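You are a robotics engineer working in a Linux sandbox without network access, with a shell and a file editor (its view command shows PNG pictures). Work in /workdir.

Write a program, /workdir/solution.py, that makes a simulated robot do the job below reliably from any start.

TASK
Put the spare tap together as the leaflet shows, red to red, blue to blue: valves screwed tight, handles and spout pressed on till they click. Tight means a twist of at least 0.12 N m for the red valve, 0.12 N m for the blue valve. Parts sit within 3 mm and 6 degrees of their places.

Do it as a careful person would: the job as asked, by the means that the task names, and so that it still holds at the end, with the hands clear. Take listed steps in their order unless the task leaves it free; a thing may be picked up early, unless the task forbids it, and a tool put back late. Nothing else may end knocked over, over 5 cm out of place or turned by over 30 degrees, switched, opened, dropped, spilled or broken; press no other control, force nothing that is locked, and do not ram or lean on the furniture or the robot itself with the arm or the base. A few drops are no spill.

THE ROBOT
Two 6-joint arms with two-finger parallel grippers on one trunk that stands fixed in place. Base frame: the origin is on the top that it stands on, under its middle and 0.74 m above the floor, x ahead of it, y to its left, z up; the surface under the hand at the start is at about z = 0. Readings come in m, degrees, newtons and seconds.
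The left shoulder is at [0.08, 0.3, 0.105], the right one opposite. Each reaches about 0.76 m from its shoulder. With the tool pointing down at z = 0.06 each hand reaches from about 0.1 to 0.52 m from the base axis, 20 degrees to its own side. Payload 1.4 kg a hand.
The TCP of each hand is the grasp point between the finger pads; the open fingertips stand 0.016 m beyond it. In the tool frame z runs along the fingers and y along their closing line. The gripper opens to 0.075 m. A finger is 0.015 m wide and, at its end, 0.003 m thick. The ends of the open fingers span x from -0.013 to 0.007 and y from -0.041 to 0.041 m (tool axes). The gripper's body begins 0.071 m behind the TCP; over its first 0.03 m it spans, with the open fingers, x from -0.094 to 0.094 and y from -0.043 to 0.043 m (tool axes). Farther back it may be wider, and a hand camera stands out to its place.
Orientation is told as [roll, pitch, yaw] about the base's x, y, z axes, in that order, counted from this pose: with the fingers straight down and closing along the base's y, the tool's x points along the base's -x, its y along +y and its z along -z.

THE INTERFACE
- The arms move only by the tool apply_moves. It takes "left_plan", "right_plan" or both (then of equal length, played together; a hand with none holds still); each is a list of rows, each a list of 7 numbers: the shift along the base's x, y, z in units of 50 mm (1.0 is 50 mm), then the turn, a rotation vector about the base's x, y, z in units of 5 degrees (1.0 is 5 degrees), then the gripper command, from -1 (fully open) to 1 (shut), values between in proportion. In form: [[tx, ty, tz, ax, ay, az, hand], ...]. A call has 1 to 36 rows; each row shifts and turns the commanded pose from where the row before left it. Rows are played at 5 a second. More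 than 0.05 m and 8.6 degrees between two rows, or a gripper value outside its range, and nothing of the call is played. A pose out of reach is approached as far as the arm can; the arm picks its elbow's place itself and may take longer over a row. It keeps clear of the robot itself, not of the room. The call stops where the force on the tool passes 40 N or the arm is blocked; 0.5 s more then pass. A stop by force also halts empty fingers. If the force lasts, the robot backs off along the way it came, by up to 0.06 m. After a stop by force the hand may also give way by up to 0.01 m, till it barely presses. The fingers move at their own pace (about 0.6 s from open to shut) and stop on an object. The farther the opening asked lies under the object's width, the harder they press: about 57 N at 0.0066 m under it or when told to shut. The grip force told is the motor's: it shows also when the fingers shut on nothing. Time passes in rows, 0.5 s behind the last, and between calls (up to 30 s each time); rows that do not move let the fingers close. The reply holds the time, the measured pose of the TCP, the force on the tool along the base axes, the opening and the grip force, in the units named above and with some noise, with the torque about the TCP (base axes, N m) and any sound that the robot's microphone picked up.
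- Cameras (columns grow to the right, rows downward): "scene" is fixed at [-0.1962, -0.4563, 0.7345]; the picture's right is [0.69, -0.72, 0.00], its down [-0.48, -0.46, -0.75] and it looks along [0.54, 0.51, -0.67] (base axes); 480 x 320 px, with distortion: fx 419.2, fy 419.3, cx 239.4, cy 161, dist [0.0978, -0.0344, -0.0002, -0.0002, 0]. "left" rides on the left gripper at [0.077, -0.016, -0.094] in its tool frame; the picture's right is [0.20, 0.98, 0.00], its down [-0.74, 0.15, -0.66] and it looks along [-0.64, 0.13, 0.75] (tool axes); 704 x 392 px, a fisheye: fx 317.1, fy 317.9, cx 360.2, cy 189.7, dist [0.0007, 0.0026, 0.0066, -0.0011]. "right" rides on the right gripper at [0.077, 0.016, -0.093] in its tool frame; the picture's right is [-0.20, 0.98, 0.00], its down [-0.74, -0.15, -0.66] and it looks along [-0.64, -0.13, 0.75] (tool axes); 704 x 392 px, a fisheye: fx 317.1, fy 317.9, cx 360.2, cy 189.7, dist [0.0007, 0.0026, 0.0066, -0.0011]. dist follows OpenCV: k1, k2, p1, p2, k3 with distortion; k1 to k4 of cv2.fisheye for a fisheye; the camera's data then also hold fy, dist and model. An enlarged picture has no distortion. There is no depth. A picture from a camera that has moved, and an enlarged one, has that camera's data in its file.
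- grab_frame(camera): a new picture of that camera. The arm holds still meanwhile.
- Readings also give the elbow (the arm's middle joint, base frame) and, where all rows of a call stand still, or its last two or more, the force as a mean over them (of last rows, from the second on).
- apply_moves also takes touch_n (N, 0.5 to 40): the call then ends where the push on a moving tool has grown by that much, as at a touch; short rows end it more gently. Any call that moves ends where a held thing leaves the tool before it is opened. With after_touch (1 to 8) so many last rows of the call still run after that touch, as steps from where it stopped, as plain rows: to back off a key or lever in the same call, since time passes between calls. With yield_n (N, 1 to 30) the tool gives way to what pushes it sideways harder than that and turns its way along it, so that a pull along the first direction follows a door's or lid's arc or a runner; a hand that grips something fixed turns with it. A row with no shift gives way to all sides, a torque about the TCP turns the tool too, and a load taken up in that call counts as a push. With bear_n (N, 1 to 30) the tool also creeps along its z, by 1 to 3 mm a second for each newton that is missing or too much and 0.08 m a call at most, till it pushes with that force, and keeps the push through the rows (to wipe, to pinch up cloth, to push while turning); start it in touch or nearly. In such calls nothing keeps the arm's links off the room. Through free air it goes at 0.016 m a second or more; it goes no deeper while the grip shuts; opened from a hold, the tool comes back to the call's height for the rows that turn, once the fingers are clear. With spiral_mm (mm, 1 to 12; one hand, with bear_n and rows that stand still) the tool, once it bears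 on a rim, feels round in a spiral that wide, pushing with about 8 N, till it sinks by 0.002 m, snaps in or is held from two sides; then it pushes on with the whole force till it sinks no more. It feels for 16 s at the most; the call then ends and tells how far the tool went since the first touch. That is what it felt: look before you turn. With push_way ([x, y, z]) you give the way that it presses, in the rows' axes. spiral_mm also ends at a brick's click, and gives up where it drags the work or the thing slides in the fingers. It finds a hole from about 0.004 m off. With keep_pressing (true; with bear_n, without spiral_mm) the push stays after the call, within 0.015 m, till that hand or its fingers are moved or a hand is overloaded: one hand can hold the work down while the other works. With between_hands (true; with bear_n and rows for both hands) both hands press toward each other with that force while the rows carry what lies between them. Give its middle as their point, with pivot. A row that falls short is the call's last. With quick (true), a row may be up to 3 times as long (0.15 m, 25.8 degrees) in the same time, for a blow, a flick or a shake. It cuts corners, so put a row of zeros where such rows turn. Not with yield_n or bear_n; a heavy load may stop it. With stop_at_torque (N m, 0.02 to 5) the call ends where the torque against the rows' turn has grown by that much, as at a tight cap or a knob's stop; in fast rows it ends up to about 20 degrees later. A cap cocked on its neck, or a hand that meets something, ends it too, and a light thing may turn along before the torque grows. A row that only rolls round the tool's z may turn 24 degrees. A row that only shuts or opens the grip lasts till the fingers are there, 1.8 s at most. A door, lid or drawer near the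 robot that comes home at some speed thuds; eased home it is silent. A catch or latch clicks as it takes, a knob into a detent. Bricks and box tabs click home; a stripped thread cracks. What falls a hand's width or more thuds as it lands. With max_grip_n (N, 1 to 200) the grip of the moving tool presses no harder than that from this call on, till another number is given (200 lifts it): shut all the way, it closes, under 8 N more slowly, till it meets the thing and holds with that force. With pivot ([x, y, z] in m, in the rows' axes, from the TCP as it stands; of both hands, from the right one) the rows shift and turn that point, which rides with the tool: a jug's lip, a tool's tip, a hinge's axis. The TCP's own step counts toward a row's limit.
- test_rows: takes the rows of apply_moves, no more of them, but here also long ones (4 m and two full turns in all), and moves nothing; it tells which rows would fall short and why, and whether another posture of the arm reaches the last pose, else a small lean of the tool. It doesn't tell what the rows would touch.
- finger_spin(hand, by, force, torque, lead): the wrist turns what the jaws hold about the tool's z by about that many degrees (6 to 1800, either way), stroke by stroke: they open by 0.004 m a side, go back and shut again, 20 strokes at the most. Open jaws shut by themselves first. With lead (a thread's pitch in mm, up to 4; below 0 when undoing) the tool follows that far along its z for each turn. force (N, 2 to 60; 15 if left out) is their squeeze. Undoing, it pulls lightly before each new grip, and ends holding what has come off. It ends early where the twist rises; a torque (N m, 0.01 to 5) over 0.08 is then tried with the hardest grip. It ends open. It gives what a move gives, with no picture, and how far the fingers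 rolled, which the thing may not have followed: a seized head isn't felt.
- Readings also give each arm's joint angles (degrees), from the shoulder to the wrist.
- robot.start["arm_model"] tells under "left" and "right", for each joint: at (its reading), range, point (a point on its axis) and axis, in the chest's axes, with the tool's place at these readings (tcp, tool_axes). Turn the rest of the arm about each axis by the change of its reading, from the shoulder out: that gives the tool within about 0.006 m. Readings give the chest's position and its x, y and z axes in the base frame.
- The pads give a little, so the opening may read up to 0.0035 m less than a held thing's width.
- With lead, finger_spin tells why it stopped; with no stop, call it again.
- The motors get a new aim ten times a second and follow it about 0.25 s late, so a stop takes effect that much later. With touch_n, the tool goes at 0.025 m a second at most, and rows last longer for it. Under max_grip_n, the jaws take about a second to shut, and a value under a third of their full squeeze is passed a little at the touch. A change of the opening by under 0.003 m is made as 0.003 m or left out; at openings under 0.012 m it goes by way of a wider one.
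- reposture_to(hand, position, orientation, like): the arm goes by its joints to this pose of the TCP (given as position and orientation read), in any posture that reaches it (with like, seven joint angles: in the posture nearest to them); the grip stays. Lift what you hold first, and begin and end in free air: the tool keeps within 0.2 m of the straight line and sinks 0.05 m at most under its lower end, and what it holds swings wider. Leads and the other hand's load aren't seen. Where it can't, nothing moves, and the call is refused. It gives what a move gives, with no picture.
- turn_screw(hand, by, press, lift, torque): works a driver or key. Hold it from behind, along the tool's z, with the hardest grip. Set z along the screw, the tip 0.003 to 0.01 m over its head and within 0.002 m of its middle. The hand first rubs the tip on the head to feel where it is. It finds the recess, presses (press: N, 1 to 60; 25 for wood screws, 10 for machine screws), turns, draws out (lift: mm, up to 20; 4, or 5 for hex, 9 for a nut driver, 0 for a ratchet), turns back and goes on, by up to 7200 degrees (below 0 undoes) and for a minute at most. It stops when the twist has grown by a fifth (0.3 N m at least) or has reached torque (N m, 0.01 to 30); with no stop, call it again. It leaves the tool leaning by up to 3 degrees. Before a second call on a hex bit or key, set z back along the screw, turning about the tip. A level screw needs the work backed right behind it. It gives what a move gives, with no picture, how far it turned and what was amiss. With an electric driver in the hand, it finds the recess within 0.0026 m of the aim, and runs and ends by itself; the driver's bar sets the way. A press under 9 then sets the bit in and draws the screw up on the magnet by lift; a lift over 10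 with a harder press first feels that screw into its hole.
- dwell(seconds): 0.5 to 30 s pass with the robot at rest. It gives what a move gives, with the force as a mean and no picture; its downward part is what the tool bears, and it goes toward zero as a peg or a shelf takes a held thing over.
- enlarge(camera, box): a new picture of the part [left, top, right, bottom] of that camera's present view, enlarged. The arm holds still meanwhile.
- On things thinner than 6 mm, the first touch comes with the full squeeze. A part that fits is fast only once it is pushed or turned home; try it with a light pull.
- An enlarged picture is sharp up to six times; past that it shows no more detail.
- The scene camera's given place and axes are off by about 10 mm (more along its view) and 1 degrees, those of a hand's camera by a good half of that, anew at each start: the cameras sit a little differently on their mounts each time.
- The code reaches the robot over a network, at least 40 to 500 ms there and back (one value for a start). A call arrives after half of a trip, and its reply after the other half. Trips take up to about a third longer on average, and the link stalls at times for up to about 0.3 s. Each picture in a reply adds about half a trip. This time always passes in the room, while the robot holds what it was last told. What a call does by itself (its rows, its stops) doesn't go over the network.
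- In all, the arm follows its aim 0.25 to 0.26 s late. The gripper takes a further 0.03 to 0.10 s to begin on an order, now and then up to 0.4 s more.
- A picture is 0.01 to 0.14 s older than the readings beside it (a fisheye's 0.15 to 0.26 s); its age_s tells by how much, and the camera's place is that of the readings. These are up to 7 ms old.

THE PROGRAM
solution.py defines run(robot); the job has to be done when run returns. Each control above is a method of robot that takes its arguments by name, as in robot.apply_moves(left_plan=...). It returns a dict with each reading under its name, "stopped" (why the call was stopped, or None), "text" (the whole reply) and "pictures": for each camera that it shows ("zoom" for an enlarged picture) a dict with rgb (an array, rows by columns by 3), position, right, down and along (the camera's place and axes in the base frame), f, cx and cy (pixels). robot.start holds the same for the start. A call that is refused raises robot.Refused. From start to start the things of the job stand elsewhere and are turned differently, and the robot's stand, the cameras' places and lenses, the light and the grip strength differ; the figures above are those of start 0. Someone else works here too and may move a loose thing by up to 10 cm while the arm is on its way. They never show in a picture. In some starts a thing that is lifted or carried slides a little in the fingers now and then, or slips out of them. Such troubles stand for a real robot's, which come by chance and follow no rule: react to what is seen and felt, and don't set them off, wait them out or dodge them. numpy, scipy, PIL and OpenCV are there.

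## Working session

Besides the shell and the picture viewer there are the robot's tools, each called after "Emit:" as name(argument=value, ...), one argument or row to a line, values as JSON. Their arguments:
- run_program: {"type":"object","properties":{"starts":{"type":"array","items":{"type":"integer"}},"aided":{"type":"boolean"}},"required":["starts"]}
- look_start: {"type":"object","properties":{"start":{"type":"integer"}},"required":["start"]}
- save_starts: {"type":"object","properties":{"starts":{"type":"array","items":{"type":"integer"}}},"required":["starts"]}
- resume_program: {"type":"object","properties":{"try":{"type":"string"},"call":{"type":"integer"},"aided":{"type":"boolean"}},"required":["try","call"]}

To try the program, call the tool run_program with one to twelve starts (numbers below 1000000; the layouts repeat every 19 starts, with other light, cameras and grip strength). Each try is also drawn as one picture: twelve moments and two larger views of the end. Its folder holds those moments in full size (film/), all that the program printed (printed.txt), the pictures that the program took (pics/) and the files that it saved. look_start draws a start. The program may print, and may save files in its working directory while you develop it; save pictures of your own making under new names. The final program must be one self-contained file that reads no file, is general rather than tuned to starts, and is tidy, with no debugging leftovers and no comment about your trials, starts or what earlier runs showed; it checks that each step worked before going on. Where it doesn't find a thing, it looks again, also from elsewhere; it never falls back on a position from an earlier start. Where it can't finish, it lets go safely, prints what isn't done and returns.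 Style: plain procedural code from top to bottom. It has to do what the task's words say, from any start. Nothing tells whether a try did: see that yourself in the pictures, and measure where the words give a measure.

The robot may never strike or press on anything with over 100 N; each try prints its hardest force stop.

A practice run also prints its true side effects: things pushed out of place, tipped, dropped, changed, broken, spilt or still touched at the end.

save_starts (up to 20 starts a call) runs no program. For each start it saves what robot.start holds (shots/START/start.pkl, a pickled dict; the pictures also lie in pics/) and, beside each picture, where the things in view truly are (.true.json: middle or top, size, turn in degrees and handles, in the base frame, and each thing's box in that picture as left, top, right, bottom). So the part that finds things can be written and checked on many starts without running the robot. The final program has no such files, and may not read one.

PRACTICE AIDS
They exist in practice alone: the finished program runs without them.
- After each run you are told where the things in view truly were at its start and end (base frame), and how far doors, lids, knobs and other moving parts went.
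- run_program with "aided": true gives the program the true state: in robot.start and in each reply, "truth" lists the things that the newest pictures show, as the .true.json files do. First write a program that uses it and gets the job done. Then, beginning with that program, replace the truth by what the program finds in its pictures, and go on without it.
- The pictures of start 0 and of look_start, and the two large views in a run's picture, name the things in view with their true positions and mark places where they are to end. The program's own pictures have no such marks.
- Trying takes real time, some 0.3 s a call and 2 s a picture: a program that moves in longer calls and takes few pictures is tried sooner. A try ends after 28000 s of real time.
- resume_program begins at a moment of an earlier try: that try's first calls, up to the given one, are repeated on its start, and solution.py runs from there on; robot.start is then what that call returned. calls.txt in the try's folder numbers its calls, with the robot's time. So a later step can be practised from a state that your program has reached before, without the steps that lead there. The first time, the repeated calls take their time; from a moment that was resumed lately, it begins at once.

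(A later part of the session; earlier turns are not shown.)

```bash
cd /workdir && cat src/g_plan.py
```

```text
# ---------------------------------------------------------------- the parts, and how to hold them

FINGER_OUTLINE = np.array([(7, 0, -25), (7, 0, 0), (6, 0, 16), (-6, 0, 17), (-14, 0, 0), (-34, 0, -25)]) * MM


def leaning(lean, turn=0.0):
    """A tool that points down a part's axis and closes along its y, then leans about y."""
    return about(1, lean * DEG) @ DOWN @ about(2, turn * DEG)


def finger_rim(R):
    t = np.linspace(0, 1, 20)[:, None]
    return np.vstack([a + t * (b - a) for a, b in zip(FINGER_OUTLINE[:-1], FINGER_OUTLINE[1:])]) @ R.T


def grasp_list(rows):
    """Tool frames in a part's frame, with the opening to come with, the width held, a drawback, and whether it can seat the part."""
    return dict(zip(("tool", "opening", "width", "cost", "seats"), map(np.array, zip(*rows))))


def some(grasps, which):
    return {key: column[which] for key, column in grasps.items()}


def joined(*lists):
    return {key: np.concatenate([grasps[key] for grasps in lists]) for key in lists[0]}


def tips_height(tool, opening):
    x, y, z, place = np.moveaxis(tool[..., 2, :], -1, 0)
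    return place + 0.0167 * z - 0.006 * np.abs(x) - (opening / 2 + 0.002) * np.abs(y)


def valve_grasps():
    """On the hexagon, or else, to get a valve out of a corner, on its thread or stem, with one finger brushing it, or end to end."""
    rows, lying = [], on_its_side(0, 0, 0)
    holds = ((0.0203, 1, 0.022, 0.0), (0.0152, -1, 0.019, 0.2), (0.0385, 1, 0.007, 0.4), (0.049, 1, 0.007, 0.6))
    for (edge, way, width, drawback), lean, turn, roll, spare in product(
            holds, (-45, -50, -55, -60, -65, -70, -80, -90, -100, -110, -120, -130), (0, 180), (0, -12, 12, -24, 24), (2, 4, 7, 11)):
        R, opening = leaning(lean, turn), width + 2 * spare * MM
        rim = finger_rim(R)
        for depth in np.arange(0.0095, 0.003, -0.001):
            x = depth - rim[:, 0].max()
            tool = flat(0, 0, roll * DEG) @ frame([x, 0, edge - way * (way * rim[np.abs(rim[:, 0] + x) < 0.012, 2]).min()], R)
            if tips_height(lying @ tool, opening) > 0.0015:
                cost = drawback + abs(roll) / 50 + 2 / spare - 0.18 + (0.0095 - depth) * 60
                rows.append((tool, opening, width, cost, drawback == 0 and lean > -85 and abs(roll) < 20))
                if spare == 4 and lean % 10 == 0:
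                    rows += [(tool @ frame([0, side * (0.0035 + width / 10), 0]), opening, width, cost + 0.9, False) for side in (-1, 1)]
                break
    for lean, turn, shift in product((0, -12, 12, -24, 24), (0, 180), (0, -0.003, 0.003)):
        tool = flat(0, shift, 90 * DEG) @ upright_grasp(lean, 1.5, 9) @ flat(0, 0, turn * DEG)
        rows.append((inv(lying) @ tool, 0.074, 0.062, 0.5 + abs(shift) * 80, False))
    return grasp_list(rows)


def upright_grasp(lean, lowest, middle):
    """From above, the fingertips down to one height and the pads centred on the axis at another."""
    R = leaning(lean)
    rim = finger_rim(R)
    z = lowest * MM - rim[:, 2].min()
    level = rim[np.abs(rim[:, 2] + z - middle * MM) < 0.001, 0]
    return frame([-(level.min() + level.max()) / 2, 0, z], R)


def upright_grasps(turn, lowest, middle, width, openings):
    return grasp_list((flat(0, 0, turn * DEG) @ upright_grasp(lean, lowest, middle), opening, width,
                       (lean / 35) ** 2 + 0.3 * k, True)
                      for lean in (0, -10, 10, -20, 20, -30, 30, -35, 35, -40, 40) for k, opening in enumerate(openings))


def overturned_grasps(turn, lowest, middle, width, openings):
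    """On a shroud or handle that lies upside down."""
    return grasp_list((frame([0, 0, 0.027], about(2, turn * DEG) @ about(1, np.pi)) @ upright_grasp(lean, lowest, middle), opening, width,
                       0.3 * k, False) for lean in (0, -20, 20, -30, 30, -35, 35, -40, 40, -45, 45) for k, opening in enumerate(openings))


def shroud_grasps():
    on_side = grasp_list((frame([0, 0, 0.011], leaning(side * lean)) @ frame([0.002, 0, -0.004]), opening, 0.038, 0.3 * k, False)
                         for lean in range(50, 131, 5) for side in (-1, 1) for k, opening in enumerate((0.066, 0.052)))
    return joined(upright_grasps(0, 4, 9, 0.038, (0.066, 0.052)), on_side, overturned_grasps(0, 8, 17, 0.038, (0.066, 0.052)))


def handle_grasps():
    on_knobs = grasp_list((flat(0, 0, 45 * DEG) @ frame([side * 0.016, 0, 0.0174], leaning(side * lean)) @ frame([0.002, 0, -0.005]),
                           0.064, 0.045, 0.4, False) for lean in range(30, 111, 10) for side in (-1, 1))
    return joined(upright_grasps(45, 11, 19, 0.026, (0.056, 0.044)), on_knobs, overturned_grasps(45, 14.5, 21, 0.024, (0.05, 0.04)))


def spout_grasps():
    """On the rising tube, so that a push goes straight down the spigot, with the camera beside the bow, where it sees the collar;
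    or with the fingertips alone, for a spout that lies on the table."""
    standing = grasp_list((frame([0, 0, z * MM], about(2, side * turn * DEG) @ leaning(lean)) @ frame([0.004, 0, -0.003]),
                           0.046, 0.018, ((lean - 15) / 30) ** 2 + abs(z - 55) / 100 + max(turn - 120, 0) / 60, True)
                          for z, lean, turn, side in product((35, 50, 65, 80), (0, 10, 20, 25, 30, 40), range(70, 151, 10), (-1, 1)))
    lying = grasp_list((frame([0, 0, z * MM], about(2, side * turn * DEG) @ leaning(way * lean)) @ frame([0, 0, -0.0105 - abs(turn - 90) * 1e-4]),
                        0.04, 0.018, 1 + abs(turn - 90) / 100, lean < 70 and way > 0)
                       for z, lean, turn, side, way in product((35, 55, 70, 78), (45, 50, 55, 60, 75, 90, 105, 120), (60, 75, 90, 105, 120),
                                                               (-1, 1), (-1, 1)))
    grasps = joined(standing, lying)
    balls = np.vstack([hand_balls(hand, 0.046) for hand in HANDS])
    X = apply(np.stack([backed(grasps["tool"], d) for d in (0, 0.02, 0.04)], 1), balls[:, :3])
    room = room_to(part_blocks("spout", np.eye(4)), X, balls[:, 3]).min(1)
    return some({**grasps, "cost": grasps["cost"] + np.maximum(1 - room / 0.008, 0)}, room > 0.003)


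def bow_grasps():
    """On the top of the bow of a spout that lies, with the camera over the outlet, from where it sees the collar."""
    return grasp_list((frame([0.05, 0, 0.0828], about(1, along * DEG)) @ frame([-0.05, 0, 0], about(2, side * turn * DEG) @ leaning(lean))
                       @ frame([0, 0, -0.0105 - abs(turn - 90) * 1e-4]), 0.04, 0.018, abs(turn - 90) / 60 + abs(lean - 85) / 60, False)
                      for along, lean, turn, side in product((60, 75, 90, 105), (70, 80, 90, 100), (70, 80, 90, 100, 110), (-1, 1)))


def turns(step):
    return flat(0, 0, np.arange(0, 360, step) * DEG)


def balls_of(points):
    return np.array(points, float) * MM


def part_blocks(kind, T):
    if kind == "valve":
        return [drum(T, 9.5, 0, 16), drum(T, 13.5, 16, 19), drum(T, 11.5, 19, 37), drum(T, 3.5, 37, 62)]
    if kind == "shroud":
        return [drum(T, 19.5, 0, 27)]
    if kind == "handle":
        return [drum(T, 11.8, 0, 27)] + [rod(*apply(T, np.array([(x, y, 19), (-x, -y, 19)]) * MM), 0.005) for x, y in ((24, 0), (0, 24))]
    line = apply(T, SPOUT_LINE)
    return [rod(a, b, 0.01) for a, b in zip(line[:-1], line[1:])]


SPOUT_LINE = np.array([(0, 0, 0)] + [(50 - 50 * np.cos(a), 0, 83 + 50 * np.sin(a))
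                                     for a in np.linspace(0, np.pi, 7)] + [(100, 0, 74)]) * MM
THREAD, PITCH = 0.006, 0.002
KINDS = {
    "valve": {
        "model": VALVE, "rolls": (0, 20, 40), "grasps": valve_grasps(), "seat": 0.06, "way_in": 0.03, "mouths": (0.016,),
        "pick_turns": turns(360), "seat_turns": turns(10), "radius": 0.03, "rests": ((96, 0), (0, 0)),
        "balls": balls_of([(0, 0, 8, 9), (0, 0, 18, 13), (0, 0, 28, 11), (0, 0, 45, 4), (0, 0, 58, 4)])},
    "shroud": {
        "model": SHROUD, "rolls": (0,), "grasps": shroud_grasps(), "seat": 0.076, "way_in": 0.052, "mouths": (0.046, 0.021),
        "pick_turns": turns(15), "seat_turns": turns(15), "radius": 0.024, "rests": ((0, 0), (95, 0), (180, 0)),
        "releases": ((0, 0, 0), (20, 0, 0.2), (35, 0, 0.5), (88, 0, 1.5), (95, 0, 1.6), (104, 0, 1.9), (180, 0, 3)),
        "balls": balls_of([(x, y, z, 8) for x, y in ((12, 0), (-12, 0), (0, 12), (0, -12)) for z in (7, 20)])},
    "handle": {
        "model": HANDLE, "rolls": (0,), "grasps": handle_grasps(), "seat": 0.1065, "way_in": 0.026, "mouths": (0.0155,),
        "pick_turns": turns(90), "seat_turns": turns(90), "radius": 0.03, "rests": ((0, 0), (55, 45), (168, 45), (180, 0)),
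        "releases": ((0, -45, 0), (18, -45, 0.15), (55, -45, 0.8), (72, -45, 1.0), (84, -45, 1.5), (180, -45, 3)),
        "balls": balls_of([(0, 0, 10, 11)] + [(x, y, 19, 6) for x, y in ((23, 0), (-23, 0), (0, 23), (0, -23))])},
    "spout": {
        "model": SPOUT, "rolls": (0,), "grasps": spout_grasps(), "seat": 0.082, "way_in": 0.032, "mouths": (0.023,),
        "pick_turns": turns(360), "seat_turns": turns(360), "radius": 0.08, "rests": ((90, 90), (90, -90)),
        "balls": np.vstack([np.c_[np.linspace(a, b, 3 + 3 * (a[2] == 0)), [0.011] * (3 + 3 * (a[2] == 0))] for a, b in zip(SPOUT_LINE[:-1], SPOUT_LINE[1:])]
                           + [balls_of([(0, 0, -14, 7)])])},
}


def kind_of(name):
    return name.split()[-1]


def stands(T):
    return T[2, 2] > 0.95


def middle_of(name, T):
    return (T @ MIDDLES[kind_of(name)])[:3, 3]


def lowest_point(kind, T):
    return min(apply(T, outline(KINDS[kind]["model"], apply(inv(T), eye), 0.002)[0])[:, 2].min() for eye in 9 * np.eye(3)[:2])


def resting(kind, tilt, spin):
    """A part that is spun about its axis, then tilted, and touches the table, its middle over the origin."""
    T = frame(R=about(1, tilt * DEG) @ about(2, spin * DEG)) @ inv(MIDDLES[kind])
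    return raised(T, -lowest_point(kind, T))


def post(tap, name):
    """The foot of the post on which a part belongs, turned as the part has to be."""
    return tap @ {"red": flat(0, 0.078), "blue": flat(0, -0.078), "spout": flat(0, 0, np.pi)}[name.split()[0]]


def seat(tap, name):
    return post(tap, name) @ frame([0, 0, KINDS[kind_of(name)]["seat"]])


# The tap's board is fixed in the room: the wall is this far behind it; the sill and the pane are this far to its right, and this high.
BACK_WALL = 0.405
WINDOW = ((0.665, 0.145), (0.785, 2.0))


def scenery(job, without=None):
    """Everything on the table, but for one part."""
    tap = job["tap"]
    blocks = fixtures(job) + [drum(tap, 16, 0, 82), rod(*apply(tap, [(0, -0.07, 0.045), (0, 0.07, 0.045)]), 0.01)]
    blocks += [drum(post(tap, colour), radius, 0, top) for colour in COLOURS for radius, top in ((20, 76), (27, 30))]
    blocks += [drum(np.eye(4), 50, 0, 70), drum(np.eye(4), 25, 0, 900), block(flat(tap[0, 3] + BACK_WALL + 0.5, 0), (0.5, 2, 2))]
    blocks += [block(flat(0, tap[1, 3] - distance - 0.5), (2, 0.5, height)) for distance, height in WINDOW]
    blocks += [block(job["things"]["leaflet"] @ frame([0.075, 0, 0.132], about(1, 30 * DEG)) @ frame([0.05, 0, 0]), (0.052, 0.212, 0.155))]
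    for name, T in job["parts"].items():
        if name != without:
            blocks += part_blocks(kind_of(name), T) + [block(T @ frame([0.05, 0, 0.095]), (0.04, 0, 0.025), 0.0, 0.008)] * (name == "spout")
    return blocks


def other_hand(hand):
    return HANDS[hand == "left"]


def mirrored(hand, degrees):
    """A posture that is given for the right arm."""
    return np.array(degrees) * DEG * ([1] * 6 if hand == "right" else [-1, 1, 1, 1, -1, -1])


PARKED = (-58, -38, 103, 82, 24, 111)


def obstacles(job, hand, without=None, other_posture=None):
    """What one arm has to keep clear of: the scenery and the other arm, parked unless its posture is given."""
    other = other_hand(hand)
    shoulder, elbow, wrist, tool = chain(other, mirrored(other, PARKED) if other_posture is None else other_posture)
    return scenery(job, without) + [
        drum(frame(arm_base(other)), 50, 0, 70), rod(shoulder, elbow, 0.055), rod(elbow, wrist, 0.055),
        rod(wrist, tool[:3, 3], 0.07), rod(*apply(tool, [(-0.07, 0, -0.09), (0.085, 0, -0.1)]), 0.055)]


def ease(arm, tools, gaps, blocks):
    """How well a hand gets through each sequence of tool frames: up to 2, and -9 where it doesn't."""
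    q = motor_posture(arm, tools)
    room = joint_room(q).min(-1)
    ok = (room > 1 * DEG) & (np.abs(np.diff(q, axis=-2)).max((-1, -2), initial=0) < 40 * DEG)
    score, gaps = np.full(room.shape, -9.0), np.broadcast_to(gaps, room.shape)
    for gap in np.unique(gaps[ok]):
        these = ok & (gaps == gap)
        clear = np.concatenate([clearance(arm, chunk, hand_balls(arm["hand"], gap), blocks, True).min(-1)
                                for chunk in np.array_split(q[these], these.sum() // 200 + 1)])
        roomy = 1.5 * np.sqrt(np.clip(clear / 0.01, 0, 1)) + 0.5 * np.minimum(room[these] / (8 * DEG), 1)
        score[these] = np.where(clear > -0.004, roomy + 700 * np.minimum(clear, 0), -9)
    return score


STAND_OFF, LIFT = 0.04, 0.03


def pick_ease(arm, grasps, poses, blocks, floor=0.0):
    """For each pose of a part and each grasp: how well it can be taken or put down, the fingertips staying above a floor."""
    tools = poses[:, None] @ grasps["tool"]
    ways = np.stack([backed(tools, STAND_OFF), backed(tools, 0.018), tools, raised(tools, LIFT - 0.004)], -3)
    return np.where(tips_height(tools, grasps["opening"]) > floor, ease(arm, ways, grasps["opening"], blocks), -9)


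def seat_ease(arm, kind, grasps, poses, blocks):
    way_in = KINDS[kind]["way_in"]
    tools = raised(poses[:, None] @ grasps["tool"], THREAD * (kind == "valve"))
    down = np.stack([raised(tools, way_in), raised(tools, way_in / 2), tools], -3)
    away = np.stack([tools, backed(tools, 0.015), backed(tools, 0.03)], -3)
    return np.minimum(ease(arm, down, grasps["width"], blocks), ease(arm, away, grasps["width"] + 0.016, blocks) + 0.3)


def best_transfer(arm, kind, grasps, pose, ends, blocks, end_ease):
    """The best grasp, with the poses of the part at which it begins and ends; grasps like those that failed count less."""
    starts = pose @ (turns(30) if kind == "valve" and stands(pose) else KINDS[kind]["pick_turns"])
    pick = pick_ease(arm, grasps, starts, blocks, lowest_point(kind, pose) - 0.004 * (kind == "valve"))
    for failed in arm["failed"]:
        change = inv(failed) @ starts[:, None] @ grasps["tool"]
        pick -= 0.6 * (norm(change[..., :3, 3], axis=-1) < 0.012) * (np.trace(change[..., :3, :3], axis1=-2, axis2=-1) > 2.85)
    shortlist = np.argsort(grasps["cost"] - pick.max(0))[:250]
    shortlist = shortlist[pick.max(0)[shortlist] > -9]
    if not len(shortlist) or not len(ends):
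        return {"score": -9}
    pick, grasps = pick[:, None, shortlist], some(grasps, shortlist)
    put = end_ease(grasps)
    score = 0.6 * np.minimum(pick, put) + 0.2 * (pick + put) - grasps["cost"]
    i, j, g = np.unravel_index(score.argmax(), score.shape)
    return {**some(grasps, g), "score": score.max(), "hand": arm["hand"], "start": starts[i], "end": ends[j]}


def plan_seating(job, name, seats):
    """The best hand and grasp to bring a part from where it is to one of these poses on the tap."""
    kind, plans = kind_of(name), []
    for arm in job["arms"].values():
        blocks = obstacles(job, arm["hand"], name)
        plans.append(best_transfer(arm, kind, seating_grasps(kind), job["parts"][name], seats, blocks,
                                   lambda grasps: seat_ease(arm, kind, grasps, seats, blocks) - turn_to_go(job, name, seats)[:, None]))
    return {**max(plans, key=lambda plan: plan["score"]), "to_seat": True}


def turn_to_go(job, name, seats):
    """The drawback of standing the spout in its socket so that it has yet to be turned."""
    return (name == "spout") * np.abs(yaw_of(inv(seat(job["tap"], name)) @ seats)) / 4


def seating_grasps(kind):
    grasps = some(KINDS[kind]["grasps"], KINDS[kind]["grasps"]["seats"])
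    return {**grasps, "cost": grasps["cost"] + (kind == "valve") * np.abs(grasps["tool"][:, 2, 2] + 0.55)}


def releases(kind, pose, spots):
    """Poses at which to let a part go, and their drawbacks: one that has toppled is turned up as far as the hand can lean, just over a spot."""
    if "releases" not in KINDS[kind] or stands(pose):
        return spots, np.zeros(len(spots))
    ways = [(raised(resting(kind, side * tilt, spin), height), cost + 45 * height)
            for (tilt, spin, cost), side, height in product(KINDS[kind]["releases"], (-1, 1), (0, 0.005, 0.012, 0.025))]
    return np.concatenate([spots @ T for T, _ in ways]), np.repeat([cost for _, cost in ways], len(spots))


def plan_relay(job, name, seats, choice):
    """The best hand and choice of grasp to bring a part to a free spot from which it can be seated."""
    kind, spots, plans, onward = kind_of(name), free_spots(job, name), [], []
    blocks = {hand: obstacles(job, hand, name) for hand in HANDS}
    for hand, arm in job["arms"].items():
        grasps = seating_grasps(kind)
        grasps = some(grasps, np.argsort(grasps["cost"] + 9 * (tips_height(spots[0] @ grasps["tool"], grasps["opening"]) < 0))[:400 // len(seats)])
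        onward.append((np.minimum(pick_ease(arm, grasps, spots, blocks[hand]), seat_ease(arm, kind, grasps, seats, blocks[hand]).max(0))
                       - grasps["cost"]).max(1))
    onward = np.max(onward, 0)
    spots = spots[onward > max(onward.max(initial=0) - 0.4, -3)]
    spots, costs = releases(kind, job["parts"][name], spots[::len(spots) // 40 + 1])
    for hand, arm in job["arms"].items():
        plans.append(best_transfer(arm, kind, choice, job["parts"][name], spots, blocks[hand],
                                   lambda grasps: pick_ease(arm, grasps, spots, blocks[hand]) - costs[:, None]))
    plan = max(plans, key=lambda plan: plan["score"])
    return {**plan, "score": min(plan["score"], onward.max(initial=-9)) - 0.5, "to_seat": False}


def sticks_in(holder, spout):
    """Whether a spout is in its holder, as one that stands lower than the tap has to be."""
    return stands(spout) and spout[2, 3] < 0.05 or holder is not None and any(
        apart(T, spout) < 0.02 and angle_between(T[:3, 2], spout[:3, 2]) < 15 * DEG for T in flipped(holder) @ SPOUT_HOLE)


def props_holder(job, name):
    return name == "spout" and not stands(job["parts"][name]) and sticks_in(job["things"].get("holder"), job["parts"][name])


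def seats_for(job, name):
    """The poses that a part may be given on the tap; a spout that is picked off the table is first stood in its socket anyhow."""
    fallen = name == "spout" and not stands(job["parts"][name])
    return seat(job["tap"], name) @ (turns(20) if fallen else KINDS[kind_of(name)]["seat_turns"])


def plan_transfer(job, name):
    """Chooses hand and grasp to bring a part to its seat or, where none does that well, to a better spot first."""
    seats = seats_for(job, name)
    plan = plan_relay(job, name, seats, bow_grasps()) if props_holder(job, name) else plan_seating(job, name, seats)
    if plan["score"] < 0.8 and plan["to_seat"]:
        plan = max(plan, plan_relay(job, name, seats, KINDS[kind_of(name)]["grasps"]), key=lambda plan: plan["score"])
    if plan["score"] < -6:
        raise Trouble(f"no hand can get at the {name}")
    return plan


def free_spots(job, name):
    """Poses in which a part can be put down on open table; for a spout that stands, turned otherwise in its hole."""
    kind, T = kind_of(name), job["parts"][name]
    if name == "spout" and stands(T):
        spots = T @ flat(0, 0, np.outer((-1, 1), np.arange(0, 101, 10)) * DEG)
        free = room_to(scenery(job, name), apply(spots, SPOUT_LINE[3:]), 0.014) > 0.008
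        free[:, 0] = True
        return spots[np.minimum.accumulate(free, 1)]
    x, y = (v.ravel() for v in np.meshgrid(np.arange(0.12, 0.45, 0.04), np.arange(-0.48, 0.49, 0.04)))
    blocks = scenery(job, name) + [drum(frame(arm_base(hand)), 95, 0, 100) for hand in HANDS]
    room = room_to(blocks, np.c_[x, y, 0 * x + 0.015][:, None], 0.0)
    free = (room >= min(max(0.055, KINDS[kind]["radius"] + 0.015), np.sort(room)[-8])) & (np.abs(y - job["tap"][1, 3]) < 0.45)
    rest = {"valve": on_its_side(0, 0, 0), "spout": resting("spout", 90, 90 * np.sign(T[2, 1]))}.get(kind, np.eye(4))
    return flat(x[free, None], y[free, None], np.arange(0, 360, 30) * DEG).reshape(-1, 4, 4) @ rest


SPARE_TURN = 30 * DEG


def plan_strokes(job, name):
    """Chooses a hand, its grasp on a valve in its post at the start of a stroke, the stroke's angle and a way to come by."""
    yaws, plans = np.arange(360, 0, -10) * DEG, []
    place = seat(job["tap"], name)
    for arm, lean in product(job["arms"].values(), (0, -15, 15, -30, 30)):
        blocks = obstacles(job, arm["hand"], name)
        grasps = flat(0, 0, yaws) @ upright_grasp(lean, 21.5, 28)
        turning = ease(arm, np.stack([place @ grasps, raised(place, THREAD) @ grasps], 1), 0.04, blocks)
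        for way in np.array([(0, 0, -50), (-35, 0, -10), (35, 0, -10)]) * MM:
            tools = np.stack([raised(place, THREAD) @ grasps @ frame(way * t) for t in (1, 0.5)], 1)
            coming = ease(arm, tools, 0.05, blocks)
            for span in (120, 60):
                worst = np.min([np.roll(turning, -k) for k in range(span // 10 + 4)] + [coming], 0)
                score = worst + span / 200 - abs(lean) / 60 - 0.03 * np.abs(motor_posture(arm, place @ grasps)[:, 5] + span * DEG / 2)
                k = score.argmax()
                plans.append({"score": score[k], "hand": arm["hand"], "tool": grasps[k], "span": span * DEG, "way": way})
    plan = max(plans, key=lambda plan: plan["score"])
    if plan["score"] < -3:
        raise Trouble(f"no hand has room to turn the {name}")
    return plan


def as_held(arm):
    return grasp_list([(inv(arm["held"]), arm["gap"] + 0.016, arm["gap"], 0.0, True)])


def handiest(arm, poses, score):
    """Of the poses of a held part with a good score, one that is near the arm's present posture."""
    if not len(poses) or score.max() < -3:
        raise Trouble(f"the {arm['load']} can't be put there as it is held")
    return poses[np.argmax(score - 0.1 * np.abs(motor_posture(arm, poses @ inv(arm["held"])) - arm["q"]).max(1))]
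```

```bash
cd /workdir && cat src/i_steps.py src/j_run.py
```

```text
# ---------------------------------------------------------------- measuring a part

COLOURED = {"valve": np.vstack([r * about(2, np.arange(0, 360, 20) * DEG)[..., 0] + [0, 0, z]
                                for r, z in ((0.0093, 0.0033), (0.005, 0), (0.0065, 0.0373))]),
            "handle": 0.004 * about(2, np.arange(0, 360, 30) * DEG)[..., 0] + [0, 0, 0.026]}


def has_its_colour(cam, name, T):
    """False where the coloured places of a part are in sight and have another colour."""
    kind = kind_of(name)
    if kind not in COLOURED:
        return True
    X = COLOURED[kind][in_sight(KINDS[kind]["model"], COLOURED[kind], apply(inv(T), cam["T"][:3, 3]))]
    uv = project(cam, apply(T, X))
    uv = uv[shows(cam, uv)]
    return len(uv) < 5 or sample(tint(cam, name.split()[0]), uv).mean() > 0.25


def match(job, cam, name, T, axes, spread, reach, rolls=(0,)):
    """The pose of a part that is near T in a picture, and the share of its edges that were found."""
    model, view = KINDS[kind_of(name)]["model"], screened(job, cam, name)
    sight = unit(axes[:3, 3] - cam["T"][:3, 3])
    tries = []
    for depths in ((0, -4, 4), (-2, 2, -7, 7)):
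        tries += [refit(view, model, T @ flat(0, 0, turn * DEG), axes, spread, reach, sight * depth * MM) for turn in rolls for depth in depths]
        fitted, quality, _ = max(tries, key=lambda found: found[1])
        if quality > 0.5 or quality < 0.2:
            break
    show(view, model, fitted, quality, T, axes)
    return fitted, quality * (name == job["arms"][cam["hand"]]["load"] or has_its_colour(cam, name, fitted))


SURE = 0.33


def measure(job, cam, name, T, axes, spread, reach, sure=SURE):
    """The pose of a part that is near T, from a picture and an enlargement of it, or None if it isn't there."""
    kind = kind_of(name)
    fitted, quality = match(job, cam, name, T, axes, spread, reach, KINDS[kind]["rolls"])
    if quality < sure:
        return None
    zoom = look_closer(job, cam, KINDS[kind]["model"], fitted)
    fitted, quality = match(job, zoom, name, fitted, fitted @ inv(T) @ axes, np.array(spread) * 0.6, 16)
    return spun_as(kind, fitted, T) if quality > sure else None


def spun_as(kind, fitted, T):
    """A fitted pose; that of a round part is spun about its axis as T is."""
    return frame(fitted[:3, 3], swing(T[:3, 2], fitted[:3, 2]) @ T[:3, :3]) if kind in ("valve", "shroud") else fitted


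LEEWAY = {"valve": (3, 4, 4, 8, 4, 12), "shroud": (4, 4, 3, 1, 1, 8), "handle": (4, 4, 3, 1, 1, 8), "spout": (4, 4, 3, 1.5, 1.5, 8)}


def measuring_axes(name, T):
    return T @ MIDDLES["valve"] if kind_of(name) == "valve" else frame(middle_of(name, T))


def measure_loose(job, cam, name, T, unsure=1.0):
    """Notes where a part is if it is near T, and tells whether it is."""
    T = measure(job, cam, name, T, measuring_axes(name, T), np.array(LEEWAY[kind_of(name)]) * unsure, 24, 0.4 if name == "spout" else SURE)
    if T is not None:
        job["parts"][name] = T
    return T is not None


def sees_held(job, arm, cam):
    """Notes how a hand holds its load, and tells whether the picture shows that."""
    name, T = arm["load"], cam["tool"] @ arm["held"]
    y, z = cam["tool"][:3, 1], T[:3, 2]
    x = unit(np.cross(y, z)) if abs(y @ z) < 0.7 else T[:3, 0]
    axes = frame(cam["tool"][:3, 3], np.c_[x, np.cross(z, x), z])
    if kind_of(name) == "handle":
        T = frame(T[:3, 3], axes[:3, :3] @ about(2, -45 * DEG))
    T = measure(job, cam, name, T, axes, (4, 1.5, 4, 2, 8, 12), 24) if arm["gap"] > 0.003 else None
    if T is not None:
        arm["held"] = inv(cam["tool"]) @ T
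    return T is not None


def measure_held(job, arm, cam):
    if not sees_held(job, arm, cam):
        raise Trouble(f"the {arm['load']} " + ("has slipped from the fingers" if arm["gap"] < 0.003 else "sits awry in the fingers"))


# ---------------------------------------------------------------- keeping track of the parts

SURVEY = ((8, -14, 96, 84, -42, -77), (-5, -14, 90, 72, 45, 105), (22, -30, 100, 80, 35, 110), (-20, -35, 98, 82, 35, 108), PARKED)


def survey(job):
    """Lifts both hands, looks the table over, and finds the tap and everything round it."""
    arms, cams = job["arms"].values(), []
    starts = {arm["hand"]: forward(arm["hand"], arm["q"]) for arm in arms}
    lifted = {hand: np.array([raised(T, 0.02), frame(T[:3, 3] * [1, 1, 0] + [-0.01, 0, 0.27], about(1, -33 * DEG) @ DOWN)])
              for hand, T in starts.items()}
    play(job, {hand: inverse(hand, T) for hand, T in lifted.items()})
    for posture in SURVEY:
        reply = play(job, {arm["hand"]: between(arm["q"], mirrored(arm["hand"], posture), 2 * DEG)[1:] for arm in arms}, rest=1)
        if reply["stopped"]:
            raise Trouble(f"the arms were stopped while looking round: {reply['stopped']}")
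        cams += [look(job, arm) for arm in arms]
    for arm in arms:
        arm["mount"] = camera_mount(arm["hand"], [{**cam, "T": arm["mount"], "hidden": cam["blind"]} for cam in cams if cam["hand"] == arm["hand"]])
    find_tap(job, [aim_camera(job, cam) for cam in cams])
    job["things"]["leaflet"] = find_leaflet(cams)
    for cam in cams:
        mark_taken(job, cam)
    note_holder(job, cams)
    kit = find_board(job, cams, FILTER_BLOCK)
    if kit is not None:
        job["things"]["kit"] = flat(*kit[:2, 3], wrap(yaw_of(kit), np.pi))
    for kind in FINDERS:
        for found in agreed(job, cams, kind):
            names = [f"{colour} {kind}" for colour in COLOURS if found["colour"] in (colour, None)]
            names = [name for name in names if name not in job["parts"]]
            if names:
                job["parts"][names[0]] = found["T"]


def look_round(job, postures):
    """Pictures of both hands' cameras from those of some postures high over the table for which there is room."""
    cams = []
    for hand, posture in product(HANDS, postures):
        arm, q = make_way(job, hand), mirrored(hand, posture)
        if clearance(arm, q, hand_balls(hand, OPEN), obstacles(job, hand)) > 0.02:
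            arm["opening"] = OPEN
            travel(job, arm, q)
            cams.append(look(job, arm))
    return cams


def note_holder(job, cams):
    """Finds the holder anew, and the spout in it."""
    before = job["things"].pop("holder", None)
    holder = find_board(job, cams, HOLDER)
    if holder is None:
        holder = find_toppled_holder(job, cams)
    if holder is not None and "spout" not in job["on_tap"]:
        spout, quality = find_spout(cams, holder)
        if quality > 0.58 or "spout" not in job["parts"] or sticks_in(before, job["parts"]["spout"]) and "spout" not in job["fallen"]:
            job["parts"]["spout"] = spout
            holder = min(flipped(holder), key=lambda T: apart(T @ SPOUT_HOLE, spout))
    if holder is not None or before is not None:
        job["things"]["holder"] = before if holder is None else holder


def leads(job, cams, name):
    """Poses at which the pictures suggest that a part may be, the likeliest first."""
    kind = kind_of(name)
    if kind == "spout":
        note_holder(job, cams)
        return [job["parts"][name]] if name in job["parts"] else []
    others = [T for other, T in job["parts"].items() if other != name and kind_of(other) == kind]
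    return [found["T"] for found in agreed(job, cams, kind)
            if found["colour"] in (name.split()[0], None) and all(apart(found["T"], T) > 0.025 for T in others)][:3]


def plainly_in_view(job, cam, name, model, T):
    return apart(cam["T"], T) < 0.35 and len(edges_in(screened(job, cam, name), model, T)[0]) > 0.8 * len(
        edges_in({**cam, "hidden": np.zeros_like(cam["hidden"])}, model, T)[0]) and in_view(cam, model, T) > 0.6


def check_neighbours(job, cam, but):
    """Follows the holder and the other loose parts in a picture, which may have been moved."""
    holder = job["things"].get("holder")
    if holder is not None and plainly_in_view(job, cam, "holder", HOLDER, holder):
        T, quality, _ = refit(screened(job, cam, "holder"), HOLDER, holder, holder, (6, 6, 3, 1, 1, 3), 20)
        show(screened(job, cam, "holder"), HOLDER, T, quality, holder, holder)
        if quality < 0.45:
            note_holder(job, [cam])
        else:
            job["things"]["holder"] = on_table(T) if stands(T) else T
    for name, T in list(job["parts"].items()):
        kind = kind_of(name)
        if name != but and name not in job["on_tap"] and plainly_in_view(job, cam, name, KINDS[kind]["model"], T):
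            for lead in last_seen_or_leads(job, cam, name):
                fitted, quality = match(job, cam, name, lead, measuring_axes(name, lead), LEEWAY[kind], 16)
                if quality > SURE:
                    job["parts"][name] = shifted(lead, ((fitted - lead) @ MIDDLES[kind])[:3, 3] * [1, 1, 0]) if kind != "spout" else fitted
                    break


def last_seen_or_leads(job, cam, name):
    if name in job["parts"]:
        yield job["parts"][name]
    yield from leads(job, [cam], name)


def hover(job, name, point, unlike=()):
    """A picture of a part at a point from close by, taken by the hand that sees it better."""
    distance = 0.28 if name == "spout" else 0.2 - 0.02 * (point[2] > 0.06)
    views = {hand: viewpoint(job, job["arms"][hand], point, distance, unlike) for hand in HANDS}
    hand = max(HANDS, key=lambda hand: views[hand][1])
    if views[hand][1] < -4:
        raise Trouble("no camera gets near enough")
    arm = make_way(job, hand)
    arm["opening"] = OPEN
    travel(job, arm, views[hand][0])
    cam = look(job, arm)
    sight_tap(job, cam)
    return cam


def unexplained_edges(job, cam, name):
    """The picture with all known things but one part hidden, except for the boards' tops, and its pixels that lie on an edge."""
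    solids = screened(job, cam, name)["screen"]
    boxes = [solid for solid in solids if solid["kind"] == "box"]
    known = model_mask(cam, boxes, np.eye(4), 6)
    for solid in boxes:
        known &= ~hull_mask(cam, apply(solid["T"], (solid["half"] - [0.005, 0.005, 0]) * list(product((-1, 1), (-1, 1), [1]))))
    known |= cam["hidden"] | cam["taken"] | model_mask(cam, [solid for solid in solids if solid["kind"] != "box"], np.eye(4), 5)
    F = cv2.GaussianBlur(cam["features"], (0, 0), 0.8)
    return {**cam, "hidden": known}, np.hypot(norm(cv2.Sobel(F, -1, 1, 0), axis=2), norm(cv2.Sobel(F, -1, 0, 1), axis=2)) > 0.36


def busy_places(job, cams, name):
    """Points on the table round which the pictures show many edges that no known thing accounts for, the busiest first."""
    cell, radius, busy, seen = 0.002, KINDS[kind_of(name)]["radius"], 0, 0
    for cam in cams:
        view, edges = unexplained_edges(job, cam, name)
        (on_edge, X), (in_picture, _) = (from_above(view, image, 0.014, cell) for image in (edges, np.ones(edges.shape)))
        busy, seen = busy + on_edge, seen + in_picture
    share = cv2.blur(busy / np.maximum(seen, 1), (5, 5))
    share, places = cv2.GaussianBlur(share * (share > 0.4), (0, 0), 0.55 * radius / cell), []
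    while share.max() > 0.04:
        places.append(X[np.unravel_index(share.argmax(), share.shape)])
        share[norm(X - places[-1], axis=-1) < 1.5 * radius] = 0
    blocks = scenery(job, name)
    return [p for p in places if room_to(blocks, p[None] + 0.02 * UP, 0.0) > 0]


def resting_guesses(job, cam, name, point):
    """For each way in which a small part can rest near a point, the poses that agree best with a picture."""
    kind, view = kind_of(name), screened(job, cam, name)
    radius = KINDS[kind]["radius"]
    reach = int(0.8 * radius * cam["f"][0] / norm(point - cam["T"][:3, 3]))
    levels = (0, 0.023) if room_to(fixtures(job), point[None], 0.0) < radius / 2 else (0,)
    for (tilt, spin), level in product(KINDS[kind]["rests"], levels):
        rest, tried = raised(resting(kind, tilt, spin), level), []
        height = middle_of(name, rest)[2]
        for yaw in np.arange(0, 360, 10) * DEG:
            T = flat(*on_level(cam, project(cam, point), height)[:2], yaw) @ rest
            score, slid = slide(view, KINDS[kind]["model"], T, reach)
            tried.append((score, shifted(T, on_level(cam, project(cam, middle_of(name, slid)), height) - middle_of(name, T))))
        yield from (T for _, T in sorted(tried, key=lambda pair: -pair[0])[:3])


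def spout_guesses(cams, point):
    """A fallen spout may lean on things anyhow: breeds poses whose middle line runs along bundles of edges and ends in brass."""
    line = np.vstack([np.linspace([0, 0, -0.018], [0, 0, 0.07], 9), SPOUT_LINE[1:]]) - MIDDLES["spout"][:3, 3]
    ways, spigot = unit(np.gradient(line, axis=0)), np.where(np.arange(len(line)) < 2, 1, -1)
    fields = [cv2.GaussianBlur(np.dstack([edge_field(cam, 1.0), tint(cam, "brass")]), (0, 0), 4) for cam in cams]

    def fitness(poses):
        score = 0
        for cam, field in zip(cams, fields):
            uv, n = with_normals(cam, poses, line, ways)
            xx, xy, brass = np.moveaxis(sample(field, uv), -1, 0)
            agreement = xx * (n[..., 0] ** 2 - n[..., 1] ** 2) + xy * 2 * n[..., 0] * n[..., 1] + brass * spigot
            score += np.where(shows(cam, uv), agreement, 0.15).mean(1)
        return score

    for tilt, spin in KINDS["spout"]["rests"]:
        poses = frame(point, about(2, CHANCE.random(12000) * 2 * np.pi) @ resting("spout", tilt, spin)[:3, :3])
        yield from breed(poses, line, (0.006, 0.04), fitness) @ inv(MIDDLES["spout"])


def likeliest(job, cams, zooms, name, guesses):
    """Fits a part to pictures from each of these poses; gives the best fit's quality and pose."""
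    kind, found = kind_of(name), []
    views, zooms = ([screened(job, cam, name) for cam in some_cams] for some_cams in (cams, zooms))
    for T in guesses:
        axes, tilt = frame(middle_of(name, T)), (8 if kind == "spout" else 3) * DEG
        model = placed(KINDS[kind]["model"], inv(axes) @ T)
        fitted = fit(views, model, axes, [0.006] * 3 + [tilt, tilt, 8 * DEG], (7, 5, 3.5, 2.5))[0]
        quality = np.mean([fit([zoom], model, fitted, [0.002] * 3 + [DEG] * 3, (7, 5, 3.5, 2.5, 1.5))[1] for zoom in zooms])
        found.append((quality, spun_as(kind, fitted @ inv(axes) @ T, T)))
    quality, T = max(found, key=lambda pair: pair[0])
    show(zooms[0], KINDS[kind]["model"], T, quality, T, T)
    dbg("likeliest", name, np.round(sorted(q for q, _ in found)[::-1][:12], 2), middle_of(name, T) / MM, T[2, :3])
    return quality * all(has_its_colour(cam, name, T) for cam in cams), T


def recognise(job, cam, name, point, hunches):
    """How surely a part lies anyhow near a point, and its pose, from this picture and one from another side."""
    kind = kind_of(name)
    round_about = [box((0, 0, 0), [0.9 * KINDS[kind]["radius"] / MM] * 3)], frame(point)
    zoom = look_closer(job, cam, *round_about)
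    second = hover(job, name, point, [cam["T"][:3, 3]])
    cams, zooms = [aim_camera(job, cam), second], [aim_camera(job, zoom), look_closer(job, second, *round_about)]
< truncated lines 294-410 >
...pout)
    raise Trouble("the spout sticks in its holder")


def follow_holder(job, cam, guesses):
    """Notes the pose of the toppled holder, which is near one of these."""
    view = screened(job, cam, "holder")
    fits = [refit(view, HOLDER, T, T @ SPOUT_HOLE, (2, 4, 4, 2, 4, 1), 12) for T in guesses]
    T, quality, _ = max(fits, key=lambda found: found[1])
    show(view, HOLDER, T, quality, guesses[0], guesses[0] @ SPOUT_HOLE)
    job["things"]["holder"] = T if quality > 0.4 else guesses[0]
    return job["things"]["holder"]


def slide_out(job, arm):
    """Frees the spout from a holder that stands on end and leans on it: stands that up straight, then eases the spigot out level.

    The spigot goes up and down a little on its way, so that the holder keeps finding its feet."""
    cam = look(job, arm)
    measure_held(job, arm, cam)
    holder, tool = follow_holder(job, cam, [job["things"]["holder"]]), tool_of(arm)
    spout = tool @ arm["held"]
    foot = flat(*apply(holder, [-0.1, 0, 0.027])[:2], np.arctan2(holder[1, 2], holder[0, 2]))

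    def tipped(angle):
        return foot @ frame(R=about(1, angle)) @ inv(foot)

    straight = tipped(np.arcsin(holder[2, 2])) @ holder
    righted = tipped(np.linspace(0, np.arcsin(spout[2, 2]) + 1 * DEG, 20)) @ tool
    dbg("slide", holder[2, 2] / DEG, spout[2, 2] / DEG, untwist(inv(holder @ SPOUT_HOLE) @ spout) * SC, (righted[-1] @ arm["held"])[2, 3] / MM)
    follow(job, arm, righted, 0.05, 2)
    pulled = 0.0
    for _ in range(8):
        settle_at(job, arm, shifted(righted[-1], pulled * foot[:3, 0]))
        cam = look(job, arm)
        measure_held(job, arm, cam)
        holder = follow_holder(job, cam, [shifted(tipped(lean * DEG) @ straight, drag * foot[:3, 0]) for lean in (0, 5) for drag in (0, pulled / 2)])
        out = apply(inv(holder @ SPOUT_HOLE), (tool_of(arm) @ arm["held"])[:3, 3])
        dbg("   out", pulled / MM, out / MM, "lean", holder[2, 2] / DEG, "drag", (inv(foot) @ holder)[0, 3] / MM, truly("valve holder"), truly("swan spout"))
        if out[2] > 0.029:
            return
        for k in range(4):
            pulled += 0.0015
            glide(job, arm, shifted(righted[-1], pulled * foot[:3, 0] + UP * 0.0012 * (-1) ** k), 0.1, 1)
    raise Trouble("the spout sticks in its holder")


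def let_go(job, arm, pose):
    job["parts"][arm["load"]], arm["load"] = pose, None
    set_opening(job, arm, arm["gap"] + 0.016)
    glide(job, arm, backed(tool_of(arm), 0.035), 0.3, 2)


def put_down(job, arm, pose):
    """Sets the held part down, or lets it go just over the table where it is to tip onto its feet."""
    name = arm["load"]
    spigot = 0.023 * (name == "spout" and stands(pose))
    tips = "releases" in KINDS[kind_of(name)] and (pose[2, 2] < 0.99 or pose[2, 3] > 0.005)
    travel(job, arm, motor_posture(arm, raised(pose, 0.035) @ inv(arm["held"])))
    seen = sees_held(job, arm, look(job, arm))
    if arm["gap"] < 0.003:
        raise Trouble(f"the {name} has slipped from the fingers")
    if seen or tips:
        settle_at(job, arm, raised(pose, 0.001 if tips else spigot + 0.007) @ inv(arm["held"]), 0.0015)
    if tips:
        job["fallen"].add(name)
    else:
        press(job, arm, 2, int(height_over(arm, pose) / 0.003) + 7)
    if spigot and height_over(arm, pose) > 0.012:
        press(job, arm, 4, 10, spiral_mm=6)
    dbg("put down", untwist(inv(pose) @ tool_of(arm) @ arm["held"]) * SC)
    let_go(job, arm, pose)


def turn_in_holder(job, arm, pose):
    spout = tool_of(arm) @ arm["held"]
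    turned = spout @ flat(0, 0, np.linspace(0, wrap(yaw_of(pose) - yaw_of(spout)), 30))
    follow(job, arm, turned @ inv(arm["held"]), 0.5, 1)
    let_go(job, arm, turned[-1])


# ---------------------------------------------------------------- putting a part on the tap

def tap_in(job, cam):
    """The tap as this picture shows it or, where too little of it shows, as the earlier ones did."""
    tap = sight_tap(job, cam)
    return job["tap"] if tap is None else tap


def line_up(job, arm, place, height):
    """Brings the held part to a height over its place on the tap, and gives that place as the hand's camera sees it."""
    for _ in range(6):
        cam = look(job, arm)
        seen = tap_in(job, cam) @ place
        measure_held(job, arm, cam)
        miss = untwist(inv(raised(seen, height)) @ tool_of(arm) @ arm["held"])
        dbg("miss", miss * SC)
        if norm(miss[:2]) < 0.0009 and abs(miss[2]) < 0.002 and norm(miss[3:]) < 2 * DEG:
            return seen
        if norm(miss[:2]) > 0.003 and miss[2] < 0.004:
            settle_at(job, arm, raised(seen, height + 0.006) @ inv(arm["held"]), 0.002)
        settle_at(job, arm, raised(seen, height) @ inv(arm["held"]))
    if norm(miss[:2]) > 0.002 or norm(miss[3:]) > 4 * DEG:
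        raise Trouble(f"the {arm['load']} can't be lined up with its place")
    return seen


def height_over(arm, place):
    dbg("   at", untwist(inv(place) @ tool_of(arm) @ arm["held"]) * SC)
    return (tool_of(arm) @ arm["held"] - place)[2, 3]


def clicks(job, arm):
    """Pushes straight down harder and harder till the held part is heard to click home, then eases off."""
    pushed, heard = 0, False
    while not heard and pushed < 40 and arm["force"][2] < 27:
        reply = bear_down(job, arm, 3)
        dbg("   push", pushed + 3, arm["force"], reply[arm["hand"] + "_torque"])
        pushed = 0 if reply["stopped"] else pushed + 3
        heard = any(sound in line for line in reply["text"].splitlines() if "heard" in line for sound in ("snap", "click"))
        if reply["stopped"]:
            break
    bear_down(job, arm, -pushed)
    dbg("   eased", arm["force"])
    return heard


def sinks(job, arm, seen):
    """Lets the held part down onto its place, feeling for the way in if need be, and tells whether it has gone in."""
    name = arm["load"]
    rim = 0.008 if name == "spout" and not stands(job["parts"][name]) else KINDS[kind_of(name)]["mouths"][-1] - 0.005
    press(job, arm, 4, 16)
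    if height_over(arm, seen) > rim:
        press(job, arm, 8, 10, spiral_mm=4)
    if arm["gap"] < 0.003:
        raise Trouble(f"the {name} has slipped from the fingers")
    return height_over(arm, seen) < rim


def finish_seating(job, arm, place):
    name = arm["load"]
    if name == "spout" and not stands(job["parts"][name]):
        return let_go(job, arm, raised(job["tap"] @ place, 0.003))
    if kind_of(name) in ("handle", "spout"):
        cam = look(job, arm)
        seen = tap_in(job, cam) @ place
        measure_held(job, arm, cam)
        T = tool_of(arm) @ arm["held"]
        dbg("   sunk", untwist(inv(seen) @ T) * SC)
        glide(job, arm, T @ flat(0, 0, -yaw_of(inv(seen) @ T)) @ inv(arm["held"]), 0.3, 2)
        if clicks(job, arm):
            job["clicked"].add(name)
    job["on_tap"].add(name)
    let_go(job, arm, raised(job["tap"] @ place, THREAD * (kind_of(name) == "valve")))


def put_on(job, arm):
    name = arm["load"]
    kind = kind_of(name)
    for _ in range(3):
        seats = seats_for(job, name)
        score = seat_ease(arm, kind, as_held(arm), seats, obstacles(job, arm["hand"], name))[:, 0]
        pose = handiest(arm, seats, score - turn_to_go(job, name, seats))
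        place = inv(job["tap"]) @ pose
        travel(job, arm, motor_posture(arm, raised(pose, KINDS[kind]["way_in"] + 0.004) @ inv(arm["held"])))
        for mouth in KINDS[kind]["mouths"]:
            seen = line_up(job, arm, place, mouth + 0.0035)
        mark(job, "lined_" + name.replace(" ", "_"), hand=arm["hand"], seen=seen, place=place)
        if sinks(job, arm, seen):
            return finish_seating(job, arm, place)
        lift(job, arm, KINDS[kind]["way_in"] + 0.004 - height_over(arm, seen))
    raise Trouble(f"the {name} doesn't go onto its place")


def off_its_seat(job, cam, name):
    """How far a part on the tap is from its seat: shift and turn in the seat's axes."""
    tap, seats = tap_in(job, cam), seat(job["tap"], name) @ KINDS[kind_of(name)]["seat_turns"]
    place = tap @ inv(job["tap"]) @ min(seats, key=lambda T: abs(yaw_of(inv(T) @ job["parts"][name])))
    for height in (0, 0.008):
        T = measure(job, cam, name, raised(place, height), raised(place, height), (2, 2, 4, 2, 2, 12), 12)
        if T is not None:
            dbg("seat", name, untwist(inv(place) @ T) * SC)
            job["parts"][name] = job["tap"] @ inv(tap) @ T
            return untwist(inv(place) @ T)
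    job["on_tap"].discard(name)
    raise Trouble(f"the {name} isn't on the tap")


TIGHT = 0.35


def screw_tight(job, name):
    """Turns a valve down stroke by stroke with a light grip, then with a hard one till the wrist bears the twist."""
    plan = plan_strokes(job, name)
    dbg({k: v for k, v in plan.items() if k != "tool"}, plan["tool"][:3, 2])
    arm = make_way(job, plan["hand"])
    tap, left, twist_borne = job["tap"], THREAD, 0.0

    def tool(turn, height):
        return seat(tap, name) @ flat(0, 0, -np.asarray(turn), height) @ plan["tool"]

    def turned():
        return wrap(-yaw_of(inv(seat(tap, name)) @ tool_of(arm) @ inv(plan["tool"])) - 1.0) + 1.0

    def roll(to, sink, pace, **options):
        return follow(job, arm, tool(np.linspace(turned(), to, 40), np.linspace(left, left - sink, 40)), pace, **options)

    set_opening(job, arm, 0.05)
    travel(job, arm, motor_posture(arm, tool(0, left) @ frame(plan["way"])))
    for _ in range(2):
        cam = look(job, arm)
        tap = tap_in(job, cam)
        settle_at(job, arm, tool(0, left), 0.001)
    for _ in range(int(1.7 * THREAD / PITCH * 2 * np.pi / plan["span"])):
        set_opening(job, arm, 0.0, max_grip_n=18)
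        if not 0.018 < arm["gap"] < 0.03:
            break
        reply = roll(plan["span"], 0.001, 1.0, stop_at_torque=0.12)
        left = max(left - PITCH * turned() / (2 * np.pi), 0)
        dbg("stroke", arm["gap"], round(turned() / DEG), round(left / MM, 1), arm["force"])
        if reply["stopped"]:
            set_opening(job, arm, 0.0, max_grip_n=200)
            while twist_borne < TIGHT and turned() < plan["span"] + SPARE_TURN - 5 * DEG:
                twist_borne = roll(turned() + 3 * DEG, 0, 0.5, rest=2)[arm["hand"] + "_torque"][2]
                dbg("twist", twist_borne, arm["gap"], round(turned() / DEG), arm["force"])
        set_opening(job, arm, 0.04)
        roll(0, 0, 1.0)
        if twist_borne >= TIGHT:
            break
        settle_at(job, arm, tool(0, left), 0.0015)
    set_opening(job, arm, 0.05)
    glide(job, arm, tool(0, THREAD) @ frame(plan["way"]), 0.3, 2)
    off = off_its_seat(job, look(job, arm), name)
    job["parts"][name] = seat(job["tap"], name)
    if twist_borne < TIGHT or off[2] > 0.0025:
        raise Trouble(f"the {name} isn't tight yet")


def sits_right(job, name):
    kind = kind_of(name)
    cam = hover(job, name, middle_of(name, job["parts"][name]))
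    off = off_its_seat(job, cam, name)
    down = abs(off[2]) < 0.003 if kind == "shroud" else name in job["clicked"] and abs(off[2]) < 0.007
    return down and np.abs(off[:2]).max() < 0.005 and np.abs(off[3:]).max() < 4.5 * DEG


# ---------------------------------------------------------------- the job

def note_slip(job, arm):
    """A part that has left the fingers is looked for under the hand: on its seat, or on the table."""
    name, arm["load"] = arm["load"], None
    T, place = tool_of(arm) @ arm["held"], seat(job["tap"], name)
    if norm((T - place)[:2, 3]) < 0.02:
        job["parts"][name] = flat(*place[:2, 3], yaw_of(T), place[2, 3] + 0.005)
    else:
        job["parts"][name] = shifted(job["parts"][name], (T - job["parts"][name])[:3, 3] * [1, 1, 0])
    job["fallen"].add(name)


def free_hands(job):
    """After trouble: puts down what a hand still holds, and opens the fingers."""
    for arm in job["arms"].values():
        if arm["load"] is not None and arm["gap"] < 0.003:
            note_slip(job, arm)
        if arm["load"] is not None:
            name = arm["load"]
            spots, costs = releases(kind_of(name), job["parts"][name], free_spots(job, name))
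            score = pick_ease(arm, as_held(arm), spots, obstacles(job, arm["hand"], name), -0.006)[:, 0]
            put_down(job, arm, handiest(arm, spots, score - np.minimum(costs, 2.5)))


def bring(job, name):
    """Brings a part onto the tap, by way of other spots if it has to."""
    for _ in range(6):
        locate(job, name)
        T, kind = job["parts"][name], kind_of(name)
        if kind == "valve" and stands(T) and apart(T, seat(job["tap"], name)) < 0.012:
            return job["on_tap"].add(name)
        plan = plan_transfer(job, name)
        dbg(name, {k: v for k, v in plan.items() if np.ndim(v) == 0}, plan["tool"][2, :3], plan["end"][:3, 3])
        arm = grip(job, name, plan)
        if name == "spout" and stands(T) and not plan["to_seat"]:
            turn_in_holder(job, arm, plan["end"])
            continue
        if props_holder(job, name):
            slide_out(job, arm)
        if name == "spout" and stands(T) and T[2, 3] < 0.05:
            draw_out(job, arm)
            lift(job, arm, 0.0)
        else:
            lift(job, arm, KINDS[kind]["way_in"] if stands(T) and T[2, 3] > 0.05 else LIFT)
        if plan["to_seat"]:
            put_on(job, arm)
        else:
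            put_down(job, arm, plan["end"])
        if name in job["on_tap"]:
            return
    raise Trouble(f"no spot suits the {name}")


def fit_part(job, name):
    """Tries till a part is on the tap as it should be, and tells whether it is."""
    tries_left = 8
    while tries_left > 0:
        tries_left -= 1
        try:
            free_hands(job)
            if name not in job["on_tap"]:
                bring(job, name)
            mark(job, "on_" + name.replace(" ", "_"))
            if kind_of(name) == "valve":
                screw_tight(job, name)
                return True
            if sits_right(job, name):
                return True
            job["on_tap"].discard(name)
            job["clicked"].discard(name)
            print(f"{name}: it doesn't sit right yet")
        except Trouble as trouble:
            tries_left -= 3 * isinstance(trouble, Lost)
            print(f"{name}: {trouble}")
    return False


ORDER = [f"{colour} {kind}" for kind in ("valve", "shroud", "handle") for colour in COLOURS] + ["spout"]


def clear_hands(job):
    """Lets go of everything and takes both hands out of the way."""
    for step in [free_hands] + [lambda job, hand=hand: make_way(job, hand) for hand in HANDS]:
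        try:
            step(job)
        except Trouble as trouble:
            print(trouble)


def run(robot):
    job, to_do = new_job(robot), list(ORDER)
    try:
        survey(job)
    except Trouble as trouble:
        print(f"nothing is done: {trouble}")
        return
    while to_do and fit_part(job, to_do[0]):
        to_do.pop(0)
    clear_hands(job)
    print("not done: " + ", ".join(to_do) if to_do else "the tap is put together")
```

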